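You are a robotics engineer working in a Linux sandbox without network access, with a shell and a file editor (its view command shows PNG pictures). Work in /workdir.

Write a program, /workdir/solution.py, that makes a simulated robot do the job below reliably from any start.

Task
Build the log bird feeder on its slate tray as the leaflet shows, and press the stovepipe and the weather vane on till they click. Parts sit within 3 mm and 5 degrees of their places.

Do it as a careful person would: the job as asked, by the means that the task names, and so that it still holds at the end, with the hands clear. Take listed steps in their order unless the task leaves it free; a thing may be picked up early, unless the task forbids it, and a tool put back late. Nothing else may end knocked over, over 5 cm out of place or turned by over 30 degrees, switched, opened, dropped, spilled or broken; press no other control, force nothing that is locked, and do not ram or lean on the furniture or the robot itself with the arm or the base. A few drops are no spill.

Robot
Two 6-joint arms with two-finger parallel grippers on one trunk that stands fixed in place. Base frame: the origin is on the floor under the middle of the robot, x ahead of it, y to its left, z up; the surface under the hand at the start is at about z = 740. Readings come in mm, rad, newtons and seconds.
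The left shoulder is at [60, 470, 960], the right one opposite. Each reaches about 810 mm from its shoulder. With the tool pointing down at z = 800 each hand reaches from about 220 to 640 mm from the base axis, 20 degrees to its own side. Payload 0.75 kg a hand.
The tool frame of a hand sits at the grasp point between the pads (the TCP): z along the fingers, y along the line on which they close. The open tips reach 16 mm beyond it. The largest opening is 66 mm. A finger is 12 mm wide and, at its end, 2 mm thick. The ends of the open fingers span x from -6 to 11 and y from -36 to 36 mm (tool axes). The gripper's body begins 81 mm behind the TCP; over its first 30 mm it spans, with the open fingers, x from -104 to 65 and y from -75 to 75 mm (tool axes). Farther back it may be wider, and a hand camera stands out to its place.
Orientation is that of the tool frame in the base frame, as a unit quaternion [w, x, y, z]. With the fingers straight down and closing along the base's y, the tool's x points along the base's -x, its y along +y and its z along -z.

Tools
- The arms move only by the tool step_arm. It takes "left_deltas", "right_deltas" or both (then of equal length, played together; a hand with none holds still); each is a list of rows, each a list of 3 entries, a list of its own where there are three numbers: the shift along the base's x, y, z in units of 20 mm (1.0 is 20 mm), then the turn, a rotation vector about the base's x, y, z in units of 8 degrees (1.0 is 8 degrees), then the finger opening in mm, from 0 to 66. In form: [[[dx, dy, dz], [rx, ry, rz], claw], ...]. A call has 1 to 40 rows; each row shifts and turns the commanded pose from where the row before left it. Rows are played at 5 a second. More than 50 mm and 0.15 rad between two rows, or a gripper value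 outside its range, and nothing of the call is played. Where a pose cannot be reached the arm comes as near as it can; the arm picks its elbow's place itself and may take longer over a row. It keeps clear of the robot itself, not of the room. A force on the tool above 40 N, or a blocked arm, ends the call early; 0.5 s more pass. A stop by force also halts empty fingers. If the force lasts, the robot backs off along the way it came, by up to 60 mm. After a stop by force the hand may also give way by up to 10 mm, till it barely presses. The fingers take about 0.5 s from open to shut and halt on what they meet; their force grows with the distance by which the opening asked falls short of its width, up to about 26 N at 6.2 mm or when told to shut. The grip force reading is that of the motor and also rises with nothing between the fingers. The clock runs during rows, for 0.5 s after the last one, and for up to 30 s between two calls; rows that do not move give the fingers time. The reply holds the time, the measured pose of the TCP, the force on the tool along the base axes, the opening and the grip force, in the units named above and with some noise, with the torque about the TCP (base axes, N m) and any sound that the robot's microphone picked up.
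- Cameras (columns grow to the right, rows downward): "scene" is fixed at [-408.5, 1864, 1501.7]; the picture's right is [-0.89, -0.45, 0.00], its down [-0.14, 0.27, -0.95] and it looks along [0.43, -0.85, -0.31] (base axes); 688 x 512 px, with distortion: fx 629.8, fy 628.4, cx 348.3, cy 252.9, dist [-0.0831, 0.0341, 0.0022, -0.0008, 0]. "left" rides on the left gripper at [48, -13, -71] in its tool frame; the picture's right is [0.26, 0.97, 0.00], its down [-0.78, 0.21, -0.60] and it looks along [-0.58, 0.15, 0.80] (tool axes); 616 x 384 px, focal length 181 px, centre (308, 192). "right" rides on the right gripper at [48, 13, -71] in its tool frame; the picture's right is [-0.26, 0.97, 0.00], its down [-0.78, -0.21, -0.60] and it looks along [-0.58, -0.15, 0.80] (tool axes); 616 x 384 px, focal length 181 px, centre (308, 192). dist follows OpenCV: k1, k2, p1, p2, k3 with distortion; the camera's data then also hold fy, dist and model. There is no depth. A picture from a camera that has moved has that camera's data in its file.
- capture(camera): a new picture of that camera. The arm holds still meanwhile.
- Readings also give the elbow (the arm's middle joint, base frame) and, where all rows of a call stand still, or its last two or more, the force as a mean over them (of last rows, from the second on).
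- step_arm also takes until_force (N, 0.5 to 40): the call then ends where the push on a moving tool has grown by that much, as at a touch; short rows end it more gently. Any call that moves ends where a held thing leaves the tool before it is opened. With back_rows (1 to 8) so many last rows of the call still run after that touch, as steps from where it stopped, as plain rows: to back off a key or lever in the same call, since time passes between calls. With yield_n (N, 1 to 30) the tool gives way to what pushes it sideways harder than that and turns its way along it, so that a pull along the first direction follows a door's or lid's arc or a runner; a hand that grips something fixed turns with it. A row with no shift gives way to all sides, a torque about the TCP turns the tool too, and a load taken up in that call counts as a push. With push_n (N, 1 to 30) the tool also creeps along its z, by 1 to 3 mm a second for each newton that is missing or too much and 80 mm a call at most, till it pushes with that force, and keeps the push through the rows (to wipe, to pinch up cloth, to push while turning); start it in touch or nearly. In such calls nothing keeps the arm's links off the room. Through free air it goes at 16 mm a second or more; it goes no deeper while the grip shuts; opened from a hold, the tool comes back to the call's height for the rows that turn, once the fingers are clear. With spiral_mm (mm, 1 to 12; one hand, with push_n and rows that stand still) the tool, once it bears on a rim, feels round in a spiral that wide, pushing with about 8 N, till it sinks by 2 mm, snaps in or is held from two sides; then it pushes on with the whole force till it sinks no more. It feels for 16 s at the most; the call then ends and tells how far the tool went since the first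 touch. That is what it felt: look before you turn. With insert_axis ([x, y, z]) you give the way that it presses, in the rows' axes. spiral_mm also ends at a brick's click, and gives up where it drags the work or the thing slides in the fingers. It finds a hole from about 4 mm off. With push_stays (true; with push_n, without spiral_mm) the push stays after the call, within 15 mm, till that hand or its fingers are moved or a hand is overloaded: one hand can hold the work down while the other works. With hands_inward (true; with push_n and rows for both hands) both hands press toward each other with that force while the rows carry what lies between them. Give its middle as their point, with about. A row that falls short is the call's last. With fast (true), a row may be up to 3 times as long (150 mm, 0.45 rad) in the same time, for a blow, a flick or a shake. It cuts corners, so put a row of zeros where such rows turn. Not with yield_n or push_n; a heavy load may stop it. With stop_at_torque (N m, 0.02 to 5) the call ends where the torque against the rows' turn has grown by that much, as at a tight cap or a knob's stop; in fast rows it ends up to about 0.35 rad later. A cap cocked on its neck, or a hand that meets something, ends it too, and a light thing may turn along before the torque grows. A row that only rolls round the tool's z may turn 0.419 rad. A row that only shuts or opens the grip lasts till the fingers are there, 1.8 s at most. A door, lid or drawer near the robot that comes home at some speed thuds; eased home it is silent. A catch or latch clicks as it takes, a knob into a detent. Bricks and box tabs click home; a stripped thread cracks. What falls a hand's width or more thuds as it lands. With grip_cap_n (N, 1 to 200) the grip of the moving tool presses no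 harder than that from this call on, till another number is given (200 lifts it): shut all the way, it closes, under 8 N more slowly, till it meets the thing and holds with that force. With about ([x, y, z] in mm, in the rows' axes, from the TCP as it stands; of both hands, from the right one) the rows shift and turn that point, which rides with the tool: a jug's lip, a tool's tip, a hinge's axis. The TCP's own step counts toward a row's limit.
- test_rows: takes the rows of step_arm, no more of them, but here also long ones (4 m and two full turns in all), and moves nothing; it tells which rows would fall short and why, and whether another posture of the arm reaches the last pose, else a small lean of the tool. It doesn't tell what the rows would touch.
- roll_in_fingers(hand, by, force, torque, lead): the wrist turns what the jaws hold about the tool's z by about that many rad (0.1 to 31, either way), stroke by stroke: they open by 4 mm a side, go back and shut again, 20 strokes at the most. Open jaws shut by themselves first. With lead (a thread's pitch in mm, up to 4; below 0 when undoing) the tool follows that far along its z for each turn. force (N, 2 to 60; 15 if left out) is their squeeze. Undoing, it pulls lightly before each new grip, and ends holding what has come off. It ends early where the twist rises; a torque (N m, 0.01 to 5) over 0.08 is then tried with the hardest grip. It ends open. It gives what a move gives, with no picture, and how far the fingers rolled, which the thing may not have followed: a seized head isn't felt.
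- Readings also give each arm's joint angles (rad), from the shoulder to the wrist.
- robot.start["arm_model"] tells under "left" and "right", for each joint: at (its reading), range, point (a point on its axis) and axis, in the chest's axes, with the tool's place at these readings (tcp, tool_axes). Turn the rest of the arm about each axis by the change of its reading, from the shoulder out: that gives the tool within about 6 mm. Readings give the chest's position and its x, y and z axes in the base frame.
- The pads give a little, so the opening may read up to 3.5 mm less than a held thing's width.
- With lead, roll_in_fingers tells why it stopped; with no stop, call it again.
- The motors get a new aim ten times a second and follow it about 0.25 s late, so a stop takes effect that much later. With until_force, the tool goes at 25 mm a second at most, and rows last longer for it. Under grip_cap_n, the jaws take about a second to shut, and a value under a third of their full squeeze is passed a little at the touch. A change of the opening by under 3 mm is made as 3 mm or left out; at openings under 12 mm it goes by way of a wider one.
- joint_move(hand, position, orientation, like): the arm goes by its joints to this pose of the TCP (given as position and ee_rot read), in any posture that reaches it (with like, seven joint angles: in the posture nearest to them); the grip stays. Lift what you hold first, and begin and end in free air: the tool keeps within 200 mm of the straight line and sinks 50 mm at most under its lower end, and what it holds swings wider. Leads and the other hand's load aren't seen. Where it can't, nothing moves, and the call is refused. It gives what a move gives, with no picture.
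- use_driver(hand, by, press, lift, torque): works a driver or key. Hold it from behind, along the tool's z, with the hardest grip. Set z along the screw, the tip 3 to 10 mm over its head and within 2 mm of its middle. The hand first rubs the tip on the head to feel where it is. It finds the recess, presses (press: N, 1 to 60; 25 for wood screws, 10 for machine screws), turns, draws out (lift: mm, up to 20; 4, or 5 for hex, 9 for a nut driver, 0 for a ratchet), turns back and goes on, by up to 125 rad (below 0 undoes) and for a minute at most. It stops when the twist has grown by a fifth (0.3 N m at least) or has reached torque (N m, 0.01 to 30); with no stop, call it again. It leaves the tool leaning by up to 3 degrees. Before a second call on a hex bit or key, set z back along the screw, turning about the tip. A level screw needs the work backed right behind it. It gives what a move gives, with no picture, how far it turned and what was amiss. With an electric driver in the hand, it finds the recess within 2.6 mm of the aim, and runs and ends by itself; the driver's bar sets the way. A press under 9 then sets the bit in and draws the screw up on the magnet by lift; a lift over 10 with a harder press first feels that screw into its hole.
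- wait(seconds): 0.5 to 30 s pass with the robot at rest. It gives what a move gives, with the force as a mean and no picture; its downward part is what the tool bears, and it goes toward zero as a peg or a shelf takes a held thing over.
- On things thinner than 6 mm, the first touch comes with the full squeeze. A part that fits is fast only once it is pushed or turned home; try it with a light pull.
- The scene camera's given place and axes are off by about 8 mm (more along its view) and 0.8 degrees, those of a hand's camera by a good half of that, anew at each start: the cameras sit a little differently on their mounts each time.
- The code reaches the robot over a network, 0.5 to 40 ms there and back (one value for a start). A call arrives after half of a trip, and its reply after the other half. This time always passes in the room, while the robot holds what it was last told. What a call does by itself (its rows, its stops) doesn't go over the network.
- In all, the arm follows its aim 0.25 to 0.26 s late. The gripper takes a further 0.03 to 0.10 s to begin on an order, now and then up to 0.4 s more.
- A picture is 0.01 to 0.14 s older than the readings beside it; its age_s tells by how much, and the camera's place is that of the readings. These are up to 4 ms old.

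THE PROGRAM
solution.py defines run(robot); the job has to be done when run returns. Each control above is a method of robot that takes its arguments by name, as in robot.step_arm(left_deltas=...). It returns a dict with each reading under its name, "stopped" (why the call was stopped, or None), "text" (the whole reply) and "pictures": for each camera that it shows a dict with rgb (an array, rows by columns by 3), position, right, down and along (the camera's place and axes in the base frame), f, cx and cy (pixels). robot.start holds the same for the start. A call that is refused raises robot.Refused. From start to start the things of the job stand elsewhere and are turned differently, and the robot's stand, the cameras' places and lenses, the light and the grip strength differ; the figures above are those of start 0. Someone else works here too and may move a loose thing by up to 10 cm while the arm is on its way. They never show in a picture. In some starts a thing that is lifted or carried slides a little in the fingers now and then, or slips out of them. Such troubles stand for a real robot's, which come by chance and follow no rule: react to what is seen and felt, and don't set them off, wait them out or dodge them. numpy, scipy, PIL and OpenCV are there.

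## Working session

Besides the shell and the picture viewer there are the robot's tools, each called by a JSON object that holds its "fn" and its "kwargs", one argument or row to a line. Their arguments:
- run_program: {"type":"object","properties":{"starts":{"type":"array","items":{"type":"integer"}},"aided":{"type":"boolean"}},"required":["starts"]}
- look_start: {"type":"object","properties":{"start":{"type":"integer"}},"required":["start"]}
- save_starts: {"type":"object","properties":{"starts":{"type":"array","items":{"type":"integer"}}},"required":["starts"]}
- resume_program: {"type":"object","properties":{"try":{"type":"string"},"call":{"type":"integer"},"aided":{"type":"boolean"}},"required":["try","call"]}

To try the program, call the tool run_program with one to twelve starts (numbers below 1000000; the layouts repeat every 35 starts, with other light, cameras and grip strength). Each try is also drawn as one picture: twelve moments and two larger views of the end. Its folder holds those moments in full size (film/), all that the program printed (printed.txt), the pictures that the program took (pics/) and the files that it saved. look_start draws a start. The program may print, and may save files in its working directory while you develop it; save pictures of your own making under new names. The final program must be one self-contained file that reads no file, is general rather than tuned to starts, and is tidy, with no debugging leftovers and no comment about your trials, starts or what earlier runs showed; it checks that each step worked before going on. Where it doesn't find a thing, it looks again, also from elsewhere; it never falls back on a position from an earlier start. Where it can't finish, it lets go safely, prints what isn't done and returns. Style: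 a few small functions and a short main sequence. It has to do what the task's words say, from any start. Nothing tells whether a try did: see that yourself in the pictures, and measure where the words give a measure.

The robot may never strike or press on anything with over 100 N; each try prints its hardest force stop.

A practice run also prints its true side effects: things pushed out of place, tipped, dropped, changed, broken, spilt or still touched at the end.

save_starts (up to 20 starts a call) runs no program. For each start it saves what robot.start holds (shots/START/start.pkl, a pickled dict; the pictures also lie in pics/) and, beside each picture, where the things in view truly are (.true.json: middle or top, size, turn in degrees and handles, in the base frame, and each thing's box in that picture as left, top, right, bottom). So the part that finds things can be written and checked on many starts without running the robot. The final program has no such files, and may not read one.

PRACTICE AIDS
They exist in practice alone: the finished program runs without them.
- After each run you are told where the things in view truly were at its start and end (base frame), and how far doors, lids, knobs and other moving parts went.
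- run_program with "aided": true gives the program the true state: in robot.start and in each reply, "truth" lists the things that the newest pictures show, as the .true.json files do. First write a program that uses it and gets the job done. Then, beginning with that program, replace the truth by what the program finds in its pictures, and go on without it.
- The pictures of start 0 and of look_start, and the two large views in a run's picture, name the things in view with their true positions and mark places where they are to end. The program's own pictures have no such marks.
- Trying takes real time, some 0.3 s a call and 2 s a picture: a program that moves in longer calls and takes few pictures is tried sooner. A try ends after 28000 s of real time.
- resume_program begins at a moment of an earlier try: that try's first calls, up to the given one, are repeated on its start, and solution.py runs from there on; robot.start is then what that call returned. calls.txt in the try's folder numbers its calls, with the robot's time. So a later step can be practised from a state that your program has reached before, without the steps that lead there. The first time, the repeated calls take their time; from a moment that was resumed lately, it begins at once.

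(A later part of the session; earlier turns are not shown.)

```bash
cd /workdir/dev/src; cat 20_vision.py 25_search.py
```

```text
# ---------------------------------------------------------------- seeing

class View:
    """One picture of a hand camera, with the camera's pose as far as it is known."""

    def __init__(self, picture, camera, white, hand=()):
        self.rgb = cv2.GaussianBlur(picture['rgb'].astype(np.float32), (0, 0), 0.6)
        self.camera, self.white, self.hand = camera, white, hand
        self.focal, self.centre = picture['f'], np.array([picture['cx'], picture['cy']]) - 0.5

    def pixels(self, points):
        local = moved(inv(self.camera), points)
        return self.centre + self.focal * local[..., :2] / np.maximum(local[..., 2:], 1.0)

    def rays(self, pixels):
        flat = (pixels - self.centre) / self.focal
        return np.concatenate([flat, np.ones_like(flat[..., :1])], axis=-1) @ self.camera[:3, :3].T

    def on_level(self, pixels, height):
        rays, eye = self.rays(pixels), self.camera[:3, 3]
        return eye + rays * (height - eye[2]) / np.minimum(rays[..., 2:], -1e-3)

    def inside(self, pixels, margin=3):
        return np.all((pixels > margin) & (pixels < np.array(self.rgb.shape[1::-1]) - 1 - margin), axis=-1)

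    def colours(self, pixels):
        return cv2.remap(self.rgb, pixels.astype(np.float32), None, cv2.INTER_CUBIC, borderMode=cv2.BORDER_REPLICATE)

    def likeness(self, colours, material):
        """From 0 to 1: how well colours suit a material, judged against the table's colour."""
        red, green, blue = np.moveaxis(np.log((np.maximum(colours, 0) + 4) / (self.white + 4)), -1, 0)
        seen = np.stack([red - green, blue - green, green], axis=-1)
        beyond = np.maximum(PALETTE[material, :, 0] - seen, seen - PALETTE[material, :, 1]).clip(0)
        return np.exp(-0.5 * np.sum((beyond / (0.05, 0.05, 0.2)) ** 2, axis=-1))

    @cached_property
    def layers(self):
        """The likeness of every pixel to every material; -1 where the hand or the picture's rim is."""
        height, width = self.rgb.shape[:2]
        layers = np.stack([self.likeness(self.rgb, material) for material in MATERIAL.values()]).astype(np.float32)
        green, table = self.rgb[..., 1].clip(0, 255), layers[MATERIAL['table']]
        window = 2 * int(25 * self.focal / (self.camera[2, 3] - TABLE)) + 1
        around = np.maximum(cv2.medianBlur(green.astype(np.uint8), window),
                            cv2.blur(green * table, (window, window)) / cv2.blur(table, (window, window)).clip(0.6))
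        brightness = np.log((green + 4) / (around + 4))
        layers[MATERIAL['birch']] *= (brightness / 0.1 - 0.5).clip(0, 1)
        layers[MATERIAL['iron']] *= (-brightness / 0.25 - 0.8).clip(0, 1)
        coarse = np.stack(np.meshgrid(np.arange(2, width, 4), np.arange(2, height, 4)), axis=-1)
        hand = np.isfinite(self.cast(coarse.reshape(-1, 2), [])[0]).reshape(coarse.shape[:2]).astype(np.uint8)
        layers[:, cv2.resize(cv2.dilate(hand, np.ones((3, 3))), (width, height)) > 0] = -1
        layers[:, [0, -1]] = layers[:, :, [0, -1]] = -1
        return layers.reshape(len(layers), -1)

    def cells(self, points):
        """Where points are seen, as indices into the layers."""
        height, width = self.rgb.shape[:2]
        x, y, z = (self.camera[:3, :3].T @ (points - self.camera[:3, 3]).reshape(-1, 3).T).astype(np.float32)
        scale = np.float32(self.focal) / np.maximum(z, 1)
        columns, rows = (x * scale + float(self.centre[0] + 0.5)).clip(0, width - 1), (y * scale + float(self.centre[1] + 0.5)).clip(0, height - 1)
        return (rows.astype(int) * width + columns.astype(int)).reshape(points.shape[:-1])

    def cast(self, pixels, things, hand=True):
        """For each pixel: the depth, material and index of the first of the things (or the hand) on its ray."""
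        rays, eye = self.rays(pixels), self.camera[:3, 3]
        depth, material, which = np.full(len(rays), np.inf), np.zeros(len(rays), int), np.full(len(rays), -1)
        for index, (shape, frame) in enumerate([*things, *((s, self.camera @ f) for s, f in self.hand if hand)]):
            there, stuff = shape.hit((eye - frame[:3, 3]) @ frame[:3, :3], rays @ frame[:3, :3])
            nearer = there < depth
            depth[nearer], material[nearer], which[nearer] = there[nearer], stuff[nearer], index
        return depth, material, which


def outline(view, shape, frame, spacing):
    """Points on the silhouettes of a shape's solids, with their outward normals in the picture and materials."""
    eye = moved(inv(frame), view.camera[:3, 3])
    ends = shape.corners[shape.ends]
    facing = np.einsum('ijk,ik->ij', shape.sides, eye - ends[:, 0]) > 0
    edges = np.flatnonzero(facing[:, 0] != facing[:, 1])
    length = norm(np.diff(view.pixels(moved(frame, ends[edges])), axis=1)[:, 0], axis=1)
    count = np.ceil(length.clip(0.1, 400) / spacing).astype(int)
    share = ((np.arange(count.sum()) - np.repeat(np.cumsum(count) - count, count) + 0.5) / np.repeat(count, count))[:, None]
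    weight = np.repeat(np.minimum(length / count / spacing, 1), count)
    edges = np.repeat(edges, count)
    start, end, owner = ends[edges, 0], ends[edges, 1], shape.owners[edges]
    across = np.cross(start - eye, end - eye)
    across *= -np.sign(np.sum(across * (shape.middles[owner] - eye), axis=1, keepdims=True))
    normals = unit((across @ frame[:3, :3].T @ view.camera[:3, :3])[:, :2])
    return moved(frame, start + share * (end - start)), normals, shape.materials[owner], weight, shape.ends[edges], share


def visible_edges(view, things, others, spacing):
    """The outline points of things at which the picture should show a change of material."""
    parts = [outline(view, shape, frame, spacing) for shape, frame in things]
    owner = np.repeat(np.arange(len(parts)), [len(part[0]) for part in parts])
    points, normals, inner, weight, ends, share = (np.concatenate(column) for column in zip(*parts))
    pixels, distance = view.pixels(points), moved(inv(view.camera), points)[:, 2]
    keep = view.inside(pixels) & (distance > 15)
    points, normals, inner, weight, owner, pixels, distance, ends, share = (
        array[keep] for array in (points, normals, inner, weight, owner, pixels, distance, ends, share))
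    probes = np.concatenate([pixels + normals * step for step in (-1.0, 0.15, 2.0)])
    depth, material, which = (array.reshape(3, -1) for array in view.cast(probes, [*things, *others]))
    outer = material[2]
    keep = (which[0] == owner) & (material[0] == inner) & (depth[1] > distance - 0.8) & (material[1] == outer)
    keep &= (outer != inner) & (outer != MATERIAL['finger'])
    return points[keep], normals[keep], inner[keep], outer[keep], weight[keep], owner[keep], ends[keep], share[keep]


def edge_strengths(view, pixels, normals, inner, outer, reach):
    """Along each normal: where the picture has edges, and how well each suits the two materials."""
    steps = np.arange(-reach - 2.0, reach + 2.1, 0.5)
    line = pixels[:, None] + normals[:, None] * steps[:, None]
    along = normals[:, None, ::-1] * (1, -1)
    colours = (view.colours(line + 0.7 * along) + view.colours(line - 0.7 * along)) / 2
    slope = norm(colours[:, 2:] - colours[:, :-2], axis=2)
    before, here, after = slope[:, 2:-4], slope[:, 3:-3], slope[:, 4:-2]
    peak = (here > before) & (here >= after)
    offsets = steps[4:-4] + np.where(peak, 0.25 * (after - before) / (2 * here - before - after + 1e-6), 0)
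    within, without = colours[:, 1:-7], colours[:, 7:-1]
    suits = view.likeness(within, inner[:, None]) * (0.25 + 0.75 * view.likeness(without, outer[:, None]))
    contrast = (here / (norm(colours[:, 4:-4], axis=2) + 50)) ** 2
    dark = np.isin(inner, [MATERIAL[name] for name in ('black', 'iron', 'finger')])
    expected = np.where(dark & (outer == MATERIAL['table']), 0.3, 0.05)[:, None]
    return offsets, peak * suits * contrast / (contrast + expected ** 2)


def align(view, things, others, pivot, spread, reaches=(8, 4, 2, 2), spacing=3.0):
    """Move things as one body till their outlines lie on the picture's edges.

    The motion is about the frame pivot; spread gives its expected size along and about that frame's axes
    (mm, degrees). A seventh unknown is by how many pixels blur widens the outline. Returns the motion and
    the share of the outline that was found, with all its directions counting alike and holes counting extra.
    """
    stiffness = np.diag(1 / np.concatenate([spread[:3], np.radians(spread[3:]), [0.4]]) ** 2)
    twist, motion = np.zeros(7), np.eye(4)
    for reach in reaches:
        points, normals, inner, outer, weight, *_ = visible_edges(
            view, [(shape, motion @ frame) for shape, frame in things], others, spacing * (1 + (reach > 4)))
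        if len(points) < 8:
            return motion, 0.0
        pixels, local = view.pixels(points), moved(inv(motion @ pivot), points)
        offsets, strength = edge_strengths(view, pixels, normals, inner, outer, reach)
        rows = np.arange(len(points))
        for width in np.geomspace(reach, max(reach / 5, 0.7), 6):
            seen = moved(inv(view.camera) @ motion @ pivot, local)
            error = offsets - twist[6] - np.sum((view.pixels(moved(motion @ pivot, local)) - pixels) * normals, axis=1)[:, None]
            trust = strength / (1 + (error / width) ** 2) ** 2
            best = trust.argmax(axis=1)
            error, trust = error[rows, best], trust[rows, best] * weight
            pull = np.column_stack([normals, -np.sum(normals * seen[:, :2], axis=1) / seen[:, 2]])
            pull = pull * view.focal / seen[:, 2:] @ view.camera[:3, :3].T @ pivot[:3, :3]
            jacobian = np.hstack([pull, np.cross(local @ turn(twist[3:6]).T, pull), np.ones((len(pull), 1))])
            weighted = jacobian.T * trust / width ** 2
            twist += np.linalg.solve(weighted @ jacobian + stiffness, weighted @ error - stiffness @ twist)
            motion = pivot @ pose(twist[:3], turn(twist[3:6])) @ inv(pivot)
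    rarity = weight / (10 * (normals @ normals.T - 0.9).clip(0) @ weight + 3)
    found, rim = (strength[rows, best] > 0.12) & (abs(error) < 1.2), inner == MATERIAL['hole']
    return motion, np.average(found, weights=rarity) + 0.15 * found[rim].sum() / (rim.sum() + 3)
# ---------------------------------------------------------------- searching

GRID = np.arange(0, 1000, 2.0), np.arange(-900, 900, 2.0)
SIDEWAYS, UPWARD = (2, 4, 8, 14, 24), (-2, 0, 6, 13, 22)  # five margins of clearance, from tight to wide


class Thing:
    """A shape somewhere in the room."""

    def __init__(self, name, frame):
        self.name, self.shape, self.frame = name, SHAPES[name], frame

    def __iter__(self):
        return iter((self.shape, self.frame))

    @property
    def heart(self):
        return moved(self.frame, self.shape.middles[0])

    def holds(self, points, margin):
        local = moved(inv(self.frame), points)
        return np.all((local > self.shape.low - margin) & (local < self.shape.high + margin), axis=-1)

    def at(self, frame):
        return Thing(self.name, frame)

    @cached_property
    def stamp(self):
        """The thing's window in the grid, and its heights there as widened by each margin."""
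        corners = moved(self.frame, self.shape.corners)
        rows, columns = (slice(*np.searchsorted(axis, (c.min() - 28, c.max() + 28))) for axis, c in zip(GRID, corners.T))
        heights = from_above(self, GRID[0][rows], GRID[1][columns])[0].astype(np.float32)
        discs = (cv2.getStructuringElement(cv2.MORPH_ELLIPSE, (radius + 1,) * 2) for radius in SIDEWAYS)
        return np.s_[:, rows, columns], np.array([cv2.dilate(heights, kernel) for kernel in discs])


def resting(name, rotation=np.eye(3)):
    """The pose of a part that lies on the table, with its first solid over the origin."""
    x, y, _ = rotation @ SHAPES[name].middles[0]
    return pose((-x, -y, TABLE - (SHAPES[name].corners @ rotation[2]).min()), rotation)


def way_of(thing):
    """Which of its ways of resting a part is nearest to."""
    return np.argmax([rotation[2] @ thing.frame[2, :3] for rotation in RESTS[thing.name]])


def from_above(thing, xs, ys):
    """The heights and materials of a thing over a grid."""
    eye = np.array([xs.mean() + 0.01, ys.mean() + 0.02, 20000])
    rays = np.stack(np.meshgrid(xs, ys, [TABLE], indexing='ij'), axis=-1).reshape(-1, 3) - eye
    depth, material = thing.shape.hit(moved(inv(thing.frame), eye), rays @ thing.frame[:3, :3])
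    return (eye[2] + (TABLE - eye[2]) * depth.clip(0, 1)).reshape(len(xs), -1), material.reshape(len(xs), -1)


@cache
def pattern(name, way):
    """Points with their materials and weights: on a resting part as seen from above, and on a ring around it."""
    thing = Thing(name, resting(name, RESTS[name][way]))
    xs, ys = (np.arange(c.min() - 14, c.max() + 14) for c in moved(thing.frame, thing.shape.corners).T[:2])
    height, material = from_above(thing, xs, ys)
    covered = material != MATERIAL['table']
    away, nearest = distance_transform_edt(~covered, return_indices=True)
    height, material = height[tuple(nearest)], material[tuple(nearest)]
    main = np.isin(material, np.flatnonzero(np.bincount(material[covered]) > 0.035 * covered.sum()))
    groups = []
    for mask, count in ((distance_transform_edt(covered) > 2.5, 60), ((away > 7) & (away < 11), 40)):
        i, j = np.random.default_rng(0).permutation(np.argwhere(mask & main))[:count].T
        weights = np.bincount(material[i, j])[material[i, j]] ** -0.5
        groups.append((np.column_stack([xs[i], ys[j], height[i, j]]), material[i, j], weights / weights.sum()))
    return groups


def seeds_of(view, model, others, centre, reach, tumbled):
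    """Points at which a picture has a part's colour: on the table, and for a tumbled part also on top of other things."""
    span, eye, own = np.arange(-reach, reach + 1, 7 if model.name in ('tray', 'roof') else 3.5), view.camera[:3, 3], model.shape.materials[0]
    seeds = np.stack(np.meshgrid(centre[0] + span, centre[1] + span, model.heart[2:]), axis=-1).reshape(-1, 3)
    on_table = (seeds[:, 0] > 205) & (seeds[:, 0] < (900 if model.name == 'leaflet' else 815)) & (abs(seeds[:, 1]) < 640)
    seeds = seeds[on_table & (view.layers[own, view.cells(seeds)] > 0.4)]
    distance, (depth, material, which) = (seeds - eye) @ view.camera[:3, 2], view.cast(view.pixels(seeds), others)
    bearers = [index for index, other in enumerate(others) if tumbled and other.name != 'leaflet']
    aloft = np.isin(which, bearers) & (material != own)
    lifted = eye + (seeds - eye)[aloft] * ((depth - seeds[:, 2] + TABLE) / distance)[aloft, None]
    return np.vstack([seeds[(depth > distance - 5) & ~aloft], lifted])


def guesses(view, name, way, others, centre, reach, tumbled=False):
    """Likely places of a part in a picture near a centre, as (score, thing), each also turned end for end."""
    model, reversible = Thing(name, resting(name, RESTS[name][way])), name in REVERSIBLE and way == 0
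    seeds = seeds_of(view, model, others, centre, reach, tumbled)
    if len(seeds) < 3:
        return []
    yaws, scores, offsets = np.arange(0, 180 if reversible else 360, 10), [], seeds - model.heart
    (core, stuff, weights), (ring, rim, shares) = pattern(name, way)
    for yaw in yaws:
        inside, around = (view.cells(offsets[:, None] + points @ spin(Z, yaw).T) for points in (core, ring))
        inside, alike, bare = view.layers[stuff, inside], view.layers[rim, around], view.layers[MATERIAL['table'], around]
        scores.append(inside.clip(0) @ weights / np.maximum((inside >= 0) @ weights, 0.8)
                      - (alike + 0.3 * (1 - bare)) * (alike >= 0) @ shares / np.maximum((alike >= 0) @ shares, 0.3))
    scores, result = np.array(scores), []

    def best_of(table):
        turned, seed = np.unravel_index(table.argmax(), table.shape)
        result.append((table.max(), Thing(name, pose(offsets[seed], spin(Z, yaws[turned])) @ model.frame)))
        return yaws[turned], result[-1][1].holds(seeds, 8)
    while scores.max() > (0.15 if tumbled else 0.3) and len(result) < 12:
        yaw, covered = best_of(scores)
        if not reversible:
            best_of(scores * covered * (abs((yaws - yaw) % 360 - 180) < 35)[:, None])
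        scores[:, covered] = 0
    return result


def agreement(view, thing, others):
    """How well the pixels that a thing should cover suit it, and which share of it is in sight."""
    corners = view.pixels(moved(thing.frame, thing.shape.corners)).clip(-300, 900)
    pixels = corners.min(axis=0) + np.ptp(corners, axis=0) * np.random.default_rng(0).random((900, 2))
    pixels = pixels[view.cast(pixels, [thing], hand=False)[1] != MATERIAL['table']]
    shown = pixels[view.inside(pixels)]
    _, material, which = view.cast(shown, [thing, *others])
    suits = view.layers[material, (shown + 0.5).astype(int) @ (1, view.rgb.shape[1])]
    suits, material = suits[(which == 0) & (suits >= 0)], material[(which == 0) & (suits >= 0)]
    if len(suits) < 5:
        return 0.0, 0.0
    means = np.bincount(material, suits)[material] / np.bincount(material)[material]
    return np.exp(np.log(0.05 + 0.95 * means).mean()), len(suits) / len(pixels)


def bareness(view, thing, others):
    """How much of the table is seen on the worst side of a thing, unless known things hide it."""
    way = way_of(thing)
    ring = moved(thing.frame @ inv(resting(thing.name, RESTS[thing.name][way])), pattern(thing.name, way)[1][0])
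    ring[:, 2] = TABLE
    bare = view.layers[MATERIAL['table'], view.cells(ring)]
    bare[(bare < 0) | (view.cast(view.pixels(ring), [thing, *others])[2] >= 0)] = 1
    sides = (ring - thing.heart)[:, :2] @ [[1, 1, 0, -1], [0, 1, 1, 1]] > 0
    return min(bare[half].mean() for half in np.hstack([sides, ~sides]).T)


def doubles(thing):
    """A lying part and the poses that are easily taken for its own: slid along itself, or turned about."""
    if thing.name == 'perch':
        return [thing.at(thing.frame @ pose((slide, 0, 0))) for slide in (0, 7, -7, 14, -14)]
    if 'log' in thing.name:
        now = np.degrees(np.arctan2(*thing.frame[2, 1:3])) * (abs(thing.frame[2, 0]) < 0.7)
        rests = sorted((0, 45, -45, 90), key=lambda rest: abs((rest - now + 90) % 180 - 90))
        return [thing.at(thing.frame @ pose(rotation=spin(X, rest - now))) for rest in rests]
    if thing.name == 'vane':
        return [thing.at(thing.frame @ pose(rotation=spin(Y, yaw) @ spin(Z, roll))) for roll in (0, 180) for yaw in (0, 15, -15)]
    middle = pose(moved(thing.frame, (thing.shape.low + thing.shape.high) / 2))
    yaws = {'pipe': (0, 20, -20, 180, 160, 200), 'roof': (0, 180)}.get(thing.name, (0,))
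    return [thing.at(middle @ pose(rotation=spin(Z, yaw)) @ inv(middle) @ thing.frame) for yaw in yaws]


def snap(view, starts, others, spread, reaches, pivot=None):
    """Of several starts, the one that can be moved best onto its outline in a picture, as (share found, thing)."""
    fits = []
    for start in starts:
        motion, found = align(view, [start], others, pose(start.heart) if pivot is None else pivot, spread, reaches)
        fits.append((found - 0.04 * bool(fits), start.at(motion @ start.frame)))
    return max(fits, key=merit)


def fit(view, starts, others, spread, reaches, pivot=None):
    """A thing snapped to a picture and judged by outline and colours, as (quality, thing)."""
    found, seen = snap(view, starts, others, spread, reaches, pivot)
    return found * agreement(view, seen, others)[0], seen


def snap_loose(view, part, others, reaches, tumbled):
    """A loose part on its outline in a picture, lying flat or, if it may have tumbled, propped up; as (share found, thing)."""
    flat = snap(view, doubles(part), others, (5, 5, 2, 0.6, 0.6, 7), reaches)
    if not tumbled or flat[0] > 0.75:
        return flat
    found, seen = snap(view, doubles(part), others, (8, 8, 10, 10, 10, 10), (20, 12, 8, 4, 2, 2))
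    sunk = moved(seen.frame, seen.shape.corners)[:, 2].min() < TABLE - 6
    return max(flat, (found - 0.1 - sunk, seen), key=merit)


def taken(point, things, margin=6):
    """Whether one of the things fills the room at a point; the tray does so only up to its slate."""
    return any(thing.holds(point, margin) and (thing.name != 'tray' or point[2] < thing.heart[2] + 3) for thing in things)


def find(views, name, others, count=1, centre=None, reach=300, tumbled=False):
    """The best fits of a part in pictures, as (quality, thing)."""
    leads = [(score, thing, view) for view in views for way in range(len(RESTS[name])) for score, thing in
             guesses(view, name, way, others, view.camera[:3, 3] if centre is None else centre, reach, tumbled)]
    fits, tried = [], []
    for _, thing, view in sorted(leads, key=merit, reverse=True):
        tries = [seer for seer, heart in tried if norm(thing.heart - heart) < 30]
        if len(tried) > 4 * count + 14 or len(tries) > (5 if count < 4 else 2) or tries.count(view) > 1 or taken(thing.heart, others):
            continue
        tried.append((view, thing.heart))
        found, thing = snap_loose(view, thing, others, (8, 4, 2, 2), tumbled)
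        witnesses = [view] + sorted(views, key=lambda other: norm(other.camera[:3, 3] - thing.heart))[:4] * (len(views) > 1)
        suits, shares = np.transpose([agreement(other, thing, others) for other in witnesses])
        if name in ('perch', 'pipe', 'vane'):
            found *= min(1, 0.15 + 1.25 * bareness(view, thing, others))
        found *= 1 - 0.2 * (moved(thing.frame, thing.shape.corners)[:, 2].min() > TABLE + 20)
        fits.append((found * np.average(suits, weights=shares ** 2 + 1e-6) * (0.7 + 0.3 * shares[0]), thing))
    result = []
    for quality, thing in sorted(fits, key=merit, reverse=True):
        if quality > 0.2 and not taken(thing.heart, [*others, *(other for _, other in result)]):
            result.append((quality, thing))
    return result[:count]
```

```bash
cd /workdir/dev/src; cat 30_arm.py 40_setup.py
```

```text
# ---------------------------------------------------------------- the arms

SIGN = {'left': 1, 'right': -1}
UPPER_ARM, FOREARM, HAND, CRANK = 305.84, 300.0, 199.72, 0.19607
FINGER = [(16, -0.8, 9.2, 0.1, 1.6), (-20, -13.5, 16.5, 3.4, 17), (-43, -21, 25.5, 5.3, 29),
          (-53, -23, 29, 6, 30), (-65, -23, 27, 6, 30), (-81, -23, 21, 6, 25)]
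TIPS = np.array([4.0, 0, 16])
BODY = [(both(28), both(76), -112, -74), ((-105, -35), both(42), -135, -81), ((40, 66), both(32), -111, -66)]
BALLS = np.array([(0, 45, -80, 55), (0, -45, -80, 55), (0, 30, -20, 43), (0, -30, -20, 43), (-85, 0, -105, 52),
                  (35, 0, -95, 52), (0, 0, -150, 62)])  # around the hand: middle and radius
TRUNK_FRONT, TRUNK_TOP = 160, 820
STIFFNESS = np.array([220, 220, 230, 80, 80, 20])  # N m / rad
LIMITS = np.array([(-1.7, -0.9, 0.5, -2.9, 0.3, -2.9), (1.7, 1.21, 2.6, 2.9, 2.1, 2.9)])


def finger_solids(gap, first, last):
    """Both fingers between two of their sections, each given as z and its ranges in x and y."""
    points = np.vstack([box((x0, x1), (y0, y1), (z,)) for z, x0, x1, y0, y1 in FINGER[first:last + 1]])
    return [('finger', (points + (0, gap / 2, 0)) * (1, side, 1)) for side in (1, -1)]


@cache
def hand_points(gap):
    """Points on the hand, and for each the margin that it needs."""
    depths, *ranges = np.transpose(FINGER)
    groups = [(lattice(both(25), both(30), (-235, -160), 40), 3)]
    for z, side in product((16, 10, 3, -4, -12, -20, -31, -43, -55, -68), (1, -1)):
        x0, x1, y0, y1 = (np.interp(-z, -depths, column) for column in ranges)
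        margin = (z < -10) + (z < -40)
        groups.append((lattice((x0, x1), (y0 + gap / 2, y1 + gap / 2), (z, z), 8 + 7 * margin) * (1, side, 1), margin))
    for x, y, back, front in BODY:
        groups += [(lattice(x, y, (front, front), 15), 2), (lattice(x, y, (back, back), 40), 3)]
    return np.vstack([points for points, _ in groups]), np.concatenate([[margin] * len(points) for points, margin in groups])


class Relief:
    """The heights of things over the table, to keep the hands clear of them."""

    def __init__(self, things):
        self.levels = np.full((len(UPWARD), len(GRID[0]), len(GRID[1])), TABLE, np.float32)
        self.levels[:, GRID[0] < TRUNK_FRONT + 30] = TRUNK_TOP - 10
        for window, heights in (thing.stamp for thing in things):
            np.maximum(self.levels[window], heights, out=self.levels[window])
        self.levels += np.float32(UPWARD)[:, None, None]

    def dip(self, frames, points, margins):
        """How deep points that ride on each of the frames reach into the relief."""
        frames = frames[..., :3, :].astype(np.float32)
        x, y, z = np.moveaxis(frames[..., :3] @ np.float32(points.T) + frames[..., 3:], -2, 0)
        rows, columns = (((c - float(axis[0] - 1)) / 2).astype(int).clip(0, len(axis) - 1) for axis, c in zip(GRID, (x, y)))
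        return (self.levels[np.minimum(margins, len(UPWARD) - 1), rows, columns] - z).max(axis=-1)

    def free(self, frames, name):
        """Whether the table is bare under and around a part in each of the frames."""
        shadows = frames.copy()
        shadows[..., 2, :] = 0, 0, 0, TABLE + UPWARD[3] + 1
        return self.dip(shadows, SHAPES[name].filling, 3) < 0


def nominal_mount(side):
    k = -SIGN[side]
    axes = [[-0.2562 * k, 0.9666, 0], [-0.776, -0.2055 * k, -0.5964], [-0.5765, -0.153 * k, 0.8027]]
    return pose((48.1, 12.8 * k, -71), Rotation.from_matrix(np.transpose(axes)).as_matrix())


def camera_pose(picture):
    axes = np.transpose([picture['right'], picture['down'], picture['along']])
    return pose(picture['position'], Rotation.from_matrix(axes).as_matrix())


def table_colour(picture):
    """The colour that the table has in this camera's pictures."""
    view = View(picture, camera_pose(picture), None)
    pixels = np.stack(np.meshgrid(np.arange(0, 616, 3), np.arange(0, 135, 3)), axis=-1)
    x, y, _ = np.moveaxis(view.on_level(pixels, TABLE), -1, 0)
    colours = view.colours(pixels)[(x > 290) & (x < 600) & (abs(y) < 450)]
    warmth = np.log(colours[:, 0] + 4) - np.log(colours[:, 2] + 4)
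    return np.median(colours[(abs(warmth - 0.28) < 0.2) & (colours[:, 1] > np.percentile(colours[:, 1], 40))], axis=0)


def shoulder(side):
    return np.array([60.0, 470 * SIGN[side], 960])


def forward(side, q):
    upper = turn(Z * q[0]) @ turn(Y * (q[1] + CRANK))
    fore = turn(Z * q[0]) @ turn(Y * (q[1] + q[2]))
    hand = fore @ turn(Z * q[3]) @ turn(Y * q[4]) @ turn(Z * q[5])
    return pose(shoulder(side) + UPPER_ARM * upper[:, 2] + FOREARM * fore[:, 2] + HAND * hand[:, 2], hand)


def inverse(side, tools):
    """The joint angles for one or many tool poses; the arm is stretched where they are too far."""
    x, y, z = np.moveaxis(tools[..., :3, 3] - HAND * tools[..., :3, 2] - shoulder(side), -1, 0)
    bend = np.arccos(((x * x + y * y + z * z - UPPER_ARM ** 2 - FOREARM ** 2) / (2 * UPPER_ARM * FOREARM)).clip(-1, 1))
    waist = np.arctan2(y, x)
    lift = np.arctan2(np.hypot(x, y), z) - np.arctan2(FOREARM * np.sin(bend), UPPER_ARM + FOREARM * np.cos(bend))
    fore = Rotation.from_euler('ZY', np.stack([waist, lift + bend], axis=-1).reshape(-1, 2)).as_matrix()
    wrist = fore.reshape(*waist.shape, 3, 3).swapaxes(-1, -2) @ tools[..., :3, :3]
    return np.stack([waist, lift - CRANK, bend + CRANK, np.arctan2(wrist[..., 1, 2], wrist[..., 0, 2]),
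                     np.arccos(wrist[..., 2, 2].clip(-1, 1)), np.arctan2(wrist[..., 2, 1], -wrist[..., 2, 0])], axis=-1)


def friction(q):
    """How far each joint sags from its command, and the half width of its dead band."""
    load = 7.2 * np.sin(q[1] + CRANK) + 4.0 * np.sin(q[1] + q[2])
    return np.array([0, 3.2 * load, 5, 0, 1, 0]) / 1000, np.array([3, 10 + 1.5 * load, 5.5, 2.5, 3, 3.5]) / 1000


class Setback(Exception):
    """A step went wrong; the job goes on from what is seen next."""


class Failure(Exception):
    """The job cannot go on."""


class Arm:
    """One arm with its camera. Its poses are true ones: those of the readings plus the joints' offsets."""

    def __init__(self, robot, side):
        self.robot, self.side, self.picture = robot, side, robot.start['pictures'][side]
        self.offsets, self.mount, self.white = np.zeros(6), nominal_mount(side), table_colour(self.picture)
        self.opening, self.clicked, self.knocks = 66.0, False, 0
        self.note(robot.start)
        self.aim, self.slack, self.astray, self.parked, self.load = self.read, np.zeros(6), True, False, None

    def listen(self, reply):
        self.clicked |= any(sound in str(reply.get('heard')) for sound in ('snap', 'click'))
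        return reply

    def note(self, reply):
        self.reply, self.gap = self.listen(reply), reply[self.side + '_finger_gap']
        rotation = Rotation.from_quat(np.roll(reply[self.side + '_ee_rot'], -1)).as_matrix()
        self.read = inverse(self.side, pose(reply[self.side + '_position'], rotation))

    @property
    def tool(self):
        return forward(self.side, self.read + self.offsets)

    def joints(self, tools):
        """The readings at which the tool truly has these poses."""
        return inverse(self.side, tools) - self.offsets

    @property
    def held(self):
        return self.load.at(self.tool @ self.load.frame)

    def bringing(self, frames):
        """The tool poses that bring the load to these frames."""
        return frames @ inv(self.load.frame)

    def strain(self, tools):
        """0 where the joints are far from their limits and the hand from the trunk, 1 at a limit, infinite beyond."""
        q = self.joints(tools)
        x, _, z = np.moveaxis(tools[..., :3, :3] @ BALLS[:, :3].T + tools[..., :3, 3:], -2, 0)
        clear = np.hypot((x - TRUNK_FRONT).clip(0), (z - TRUNK_TOP).clip(0)) - BALLS[:, 3]
        wrist = norm(tools[..., :2, 3] - HAND * tools[..., :2, 2], axis=-1)
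        room = np.min([np.minimum(q - LIMITS[0], LIMITS[1] - q).min(axis=-1) / 0.3, clear.min(axis=-1) / 20, wrist / 30 - 5], axis=0)
        return np.where(room < 0, np.inf, (1 - room).clip(0) ** 2)

    def viewpoint(self, target, distance, roll=0, lean=0, swerve=0):
        """A tool pose from which the camera sees a point, leaning outward no more than the reach needs."""
        bearing = np.degrees(np.arctan2(*(target - shoulder(self.side))[1::-1])) + swerve
        for lean in range(lean, 65, 4):
            rotation = spin(Z, bearing) @ spin(Y, -lean) @ DOWNWARD @ spin(Z, roll)
            tool = pose(target - rotation @ (self.mount[:3, 3] + distance * np.array([-0.2, 0, 0.98])), rotation)
            if self.strain(tool) < 1:
                return tool
        return None

    def play(self, aims, opening=None, rests=1, **options):
        """Send joint aims as rows."""
        self.opening = self.opening if opening is None else opening
        aims = [self.aim, *aims]
        aims += aims[-1:] * rests
        rows = []
        for start, end in zip(aims, aims[1:]):
            first, last = forward(self.side, start), forward(self.side, end)
            count = int(max(norm(last[:3, 3] - first[:3, 3]) / 40, norm(turn_vector(last[:3, :3] @ first[:3, :3].T)) / 0.13)) + 1
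            poses = [forward(self.side, q) for q in np.linspace(start, end, count + 1)]
            rows += [[((b[:3, 3] - a[:3, 3]) / 20).tolist(), (np.degrees(turn_vector(b[:3, :3] @ a[:3, :3].T)) / 8).tolist(),
                      float(self.opening)] for a, b in zip(poses, poses[1:])]
        for first in range(0, len(rows), 40):
            self.note(self.robot.step_arm(**{self.side + '_deltas': rows[first:first + 40]}, **options))
            if self.reply['stopped'] or any('out of reach' in key for key in self.reply):
                self.aim, self.astray = self.read - friction(self.read)[0], True
                self.knocks += 'force' in str(self.reply['stopped'])
                if self.knocks > 5:
                    raise Failure(f'the {self.side} hand keeps running into something')
                raise Setback(self.reply['stopped'] or 'a pose was out of reach')
        self.aim = aims[-1]

    def follow(self, path, **options):
        """Take the joints along a path of readings, leading each by its sag and its dead band."""
        aims, last = [], self.read.copy()
        for q in path:
            moving = abs(q - last) > 0.0015
            self.slack[moving], last[moving] = np.sign(q - last)[moving], q[moving]
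            sag, band = friction(q)
            aims.append(q - sag + self.slack * band)
        self.play(aims, **options)

    def resync(self):
        """Make the robot's commanded pose known again; for use in free air."""
        self.aim, self.astray = self.read - friction(self.read)[0], False
        tool = forward(self.side, self.aim)
        self.note(self.robot.joint_move(hand=self.side, position=tool[:3, 3].tolist(),
                                        orientation=np.roll(Rotation.from_matrix(tool[:3, :3]).as_quat(), 1).tolist()))

    def swing(self, goal, relief, **options):
        """Move nearly straight in joint space, rising as far as it takes to pass over everything."""
        if self.astray:
            self.resync()
        if self.load and (depth := relief.dip(self.held.frame, self.load.shape.filling, 1)) > 0:
            self.glide(raised(self.tool, depth + 10), step=5, rests=2)
        start, end, self.parked = self.read, self.joints(goal), False
        count = int(max(norm(goal[:3, 3] - self.tool[:3, 3]) / 25, abs(end - start).max() / 0.12)) + 2
        tools = np.array([forward(self.side, q + self.offsets) for q in np.linspace(start, end, count)])
        points, margins = hand_points(round(self.gap))
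        lift = relief.dip(tools, points, margins + 3)
        if self.load:
            lift = np.maximum(lift, relief.dip(tools @ self.load.frame, self.load.shape.filling, 4))
        lift = maximum_filter1d(lift.clip(0), 3)
        tools[:, 2, 3] += np.minimum(np.maximum.accumulate(lift), np.maximum.accumulate(lift[::-1])[::-1])
        wrist = tools[:, :3, 3] - HAND * tools[:, :3, 2] - shoulder(self.side)
        excess = 1 - np.sqrt(597 ** 2 - wrist[:, 2:] ** 2) / norm(wrist[:, :2], axis=1, keepdims=True)
        tools[:, :2, 3] -= wrist[:, :2] * excess.clip(0)
        self.glide(*tools, goal, step=30, rests=2, **options)

    def glide(self, *goals, step=12, **options):
        """Move the tool in straight lines, by about step millimetres a row."""
        poses = [self.tool]
        for goal in goals:
            poses += list(between(poses[-1], goal, step))
        self.follow(self.joints(np.array(poses[1:])), **options)

    def settle(self, goal, tolerance=(1.2, 1.2, 2.0)):
        """Work off what the joints' friction has left of the way to a pose."""
        lead = np.zeros(3)
        for _ in range(3):
            error = goal[:3, 3] - self.tool[:3, 3]
            dbg('      settle', error)
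            if np.all(abs(error) < tolerance):
                break
            lead += 0.5 * error
            self.follow([self.joints(shifted(goal, lead))])

    def push(self, tool, force):
        """Bear down with the fingertips at a pose, leading each joint by the twist that its share of the force takes."""
        q = self.joints(tool)
        heights = [moved(forward(self.side, q + step), TIPS)[2] for step in np.vstack([np.zeros(6), np.eye(6) / 1000])]
        torques, (sag, band) = force * (heights[0] - np.array(heights[1:])), friction(q)
        self.slack = np.tanh(torques / STIFFNESS / band * 4)
        self.play([q - sag + self.slack * band + torques / STIFFNESS], rests=3)

    def grip(self, opening, **options):
        self.play([], opening, rests=4, **options)

    def look(self):
        self.picture = self.listen(self.robot.capture(camera=self.side))['pictures'][self.side]
        self.read = inverse(self.side, camera_pose(self.picture) @ inv(nominal_mount(self.side)))
        fingers = Shape(finger_solids(self.gap, 0, 1) + finger_solids(self.gap, 1, 5))
        return View(self.picture, self.tool @ self.mount, self.white, [(fingers, inv(self.mount))])

    def park(self, relief):
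        if not self.parked:
            self.swing(pose((300, 440 * SIGN[self.side], 1020), DOWNWARD), relief)
            self.parked = True
# ---------------------------------------------------------------- getting to know the arms

def find_mount(arm):
    """Where the camera sits on the hand, by the outline of the fingertips in its last picture."""
    tips, roots = ([(Shape(finger_solids(arm.gap, *span)), np.eye(4))] for span in ((0, 1), (1, 5)))
    fits = []
    for along in (0, -10, 10, 20):
        camera = nominal_mount(arm.side) @ pose((0, 0, along))
        motion, found = align(View(arm.picture, camera, arm.white), tips, roots, camera,
                              (5, 5, 10, 0.15, 0.15, 0.3), (30, 16, 8, 4, 2), spacing=2)
        fits.append((found, inv(motion) @ camera))
    return max(fits, key=merit)[1]


def typical(frames):
    """The one of several frames that lies nearest to the others."""
    positions = np.array(frames)[:, :3, 3]
    return frames[norm(positions - positions[:, None], axis=2).sum(axis=1).argmin()]


def level(tray):
    """A frame of the tray, set flat on the table."""
    return pose((*tray[:2, 3], resting('tray')[2, 3]), spin(Z, heading(tray)))


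def spot_tray(view, expected):
    """The tray's frame in the picture of a camera whose pose is only roughly known, or None."""
    def starts():
        yield from expected
        for share, (_, tray) in product((0, 0.1, -0.1), guesses(view, 'tray', 0, [], view.camera[:3, 3], 450)[:4]):
            yield shifted(tray.frame, share * (view.camera - tray.frame)[:3, 3])
    best, result = 0.6, None
    for frame in starts():
        for reaches in ((20, 12, 8), (8, 4, 2, 2)):
            motion, found = align(view, [(SHAPES['tray'], frame)], [], frame, (10, 10, 25, 3, 3, 5), reaches)
            frame = motion @ frame
        if found > best:
            best, result = found, frame
        if best > 0.72:
            break
    return result


def fit_arms(sightings, mounts, tray):
    """Set the joints' offsets and the cameras' turn so that all sightings of the tray agree; gives its frame."""
    tips = pose(TIPS)

    def apply(x):
        for arm, angles in zip(mounts, np.radians(x[3:]).reshape(-1, 9)):
            arm.offsets, arm.mount = angles[:6], tips @ pose(rotation=turn(angles[6:])) @ inv(tips) @ typical(mounts[arm])
        return level(pose(x[:3], spin(Z, x[2])))

    def errors(x):
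        frame = apply(x)
        return np.concatenate([x[3:] / np.tile([2] * 6 + [0.45] * 3, len(mounts))] + [
            misfit(forward(arm.side, read + arm.offsets) @ arm.mount @ seen, frame) / (1, 1, 1.5, 0.4, 0.4, 0.3)
            for arm, read, seen in sightings])
    start = np.concatenate([tray[:2, 3], [heading(tray)], np.zeros(9 * len(mounts))])
    x = least_squares(errors, least_squares(errors, start).x, loss='soft_l1', f_scale=2).x
    return apply(x)


def calibrate(arms):
    """Show the tray to both hands from several sides; gives its frame."""
    sightings, mounts, tray = [], {arm: [find_mount(arm)] for arm in arms}, None
    arms[1].park(Relief([]))
    for arm in arms:
        rough = [(np.array([460, y * SIGN[arm.side], TABLE]), 360, roll) for roll in (0, 70) for y in (30, 200, -140)]
        close = [(270, 0, 0, 0), (250, 100, 25, -25), (290, -100, 0, 0), (250, -50, 35, 25), (300, 150, 10, 0), (240, 45, 0, 20)]
        while close:
            known = any(other is arm for other, _, _ in sightings)
            if not known and not rough:
                raise Failure('the tray was not found')
            goal = arm.viewpoint(tray[:3, 3], *close.pop(0)) if known else arm.viewpoint(*rough.pop(0))
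            if goal is not None:
                arm.swing(goal, Relief([]))
                view = arm.look()
                mounts[arm].append(find_mount(arm))
                seen = spot_tray(view, [] if tray is None else [tray])
                if seen is not None:
                    sightings.append((arm, arm.read, inv(view.camera) @ seen))
                    tray = fit_arms(sightings, mounts, seen if tray is None else tray)
        arm.park(Relief([]))
    dbg('mounts', [np.array([misfit(m, nominal_mount(arm.side))[2] for m in mounts[arm]]) for arm in arms])
    dbg('calibrated', len(sightings), tray[:3, 3], heading(tray), [np.degrees(arm.offsets) for arm in arms])
    return tray
```

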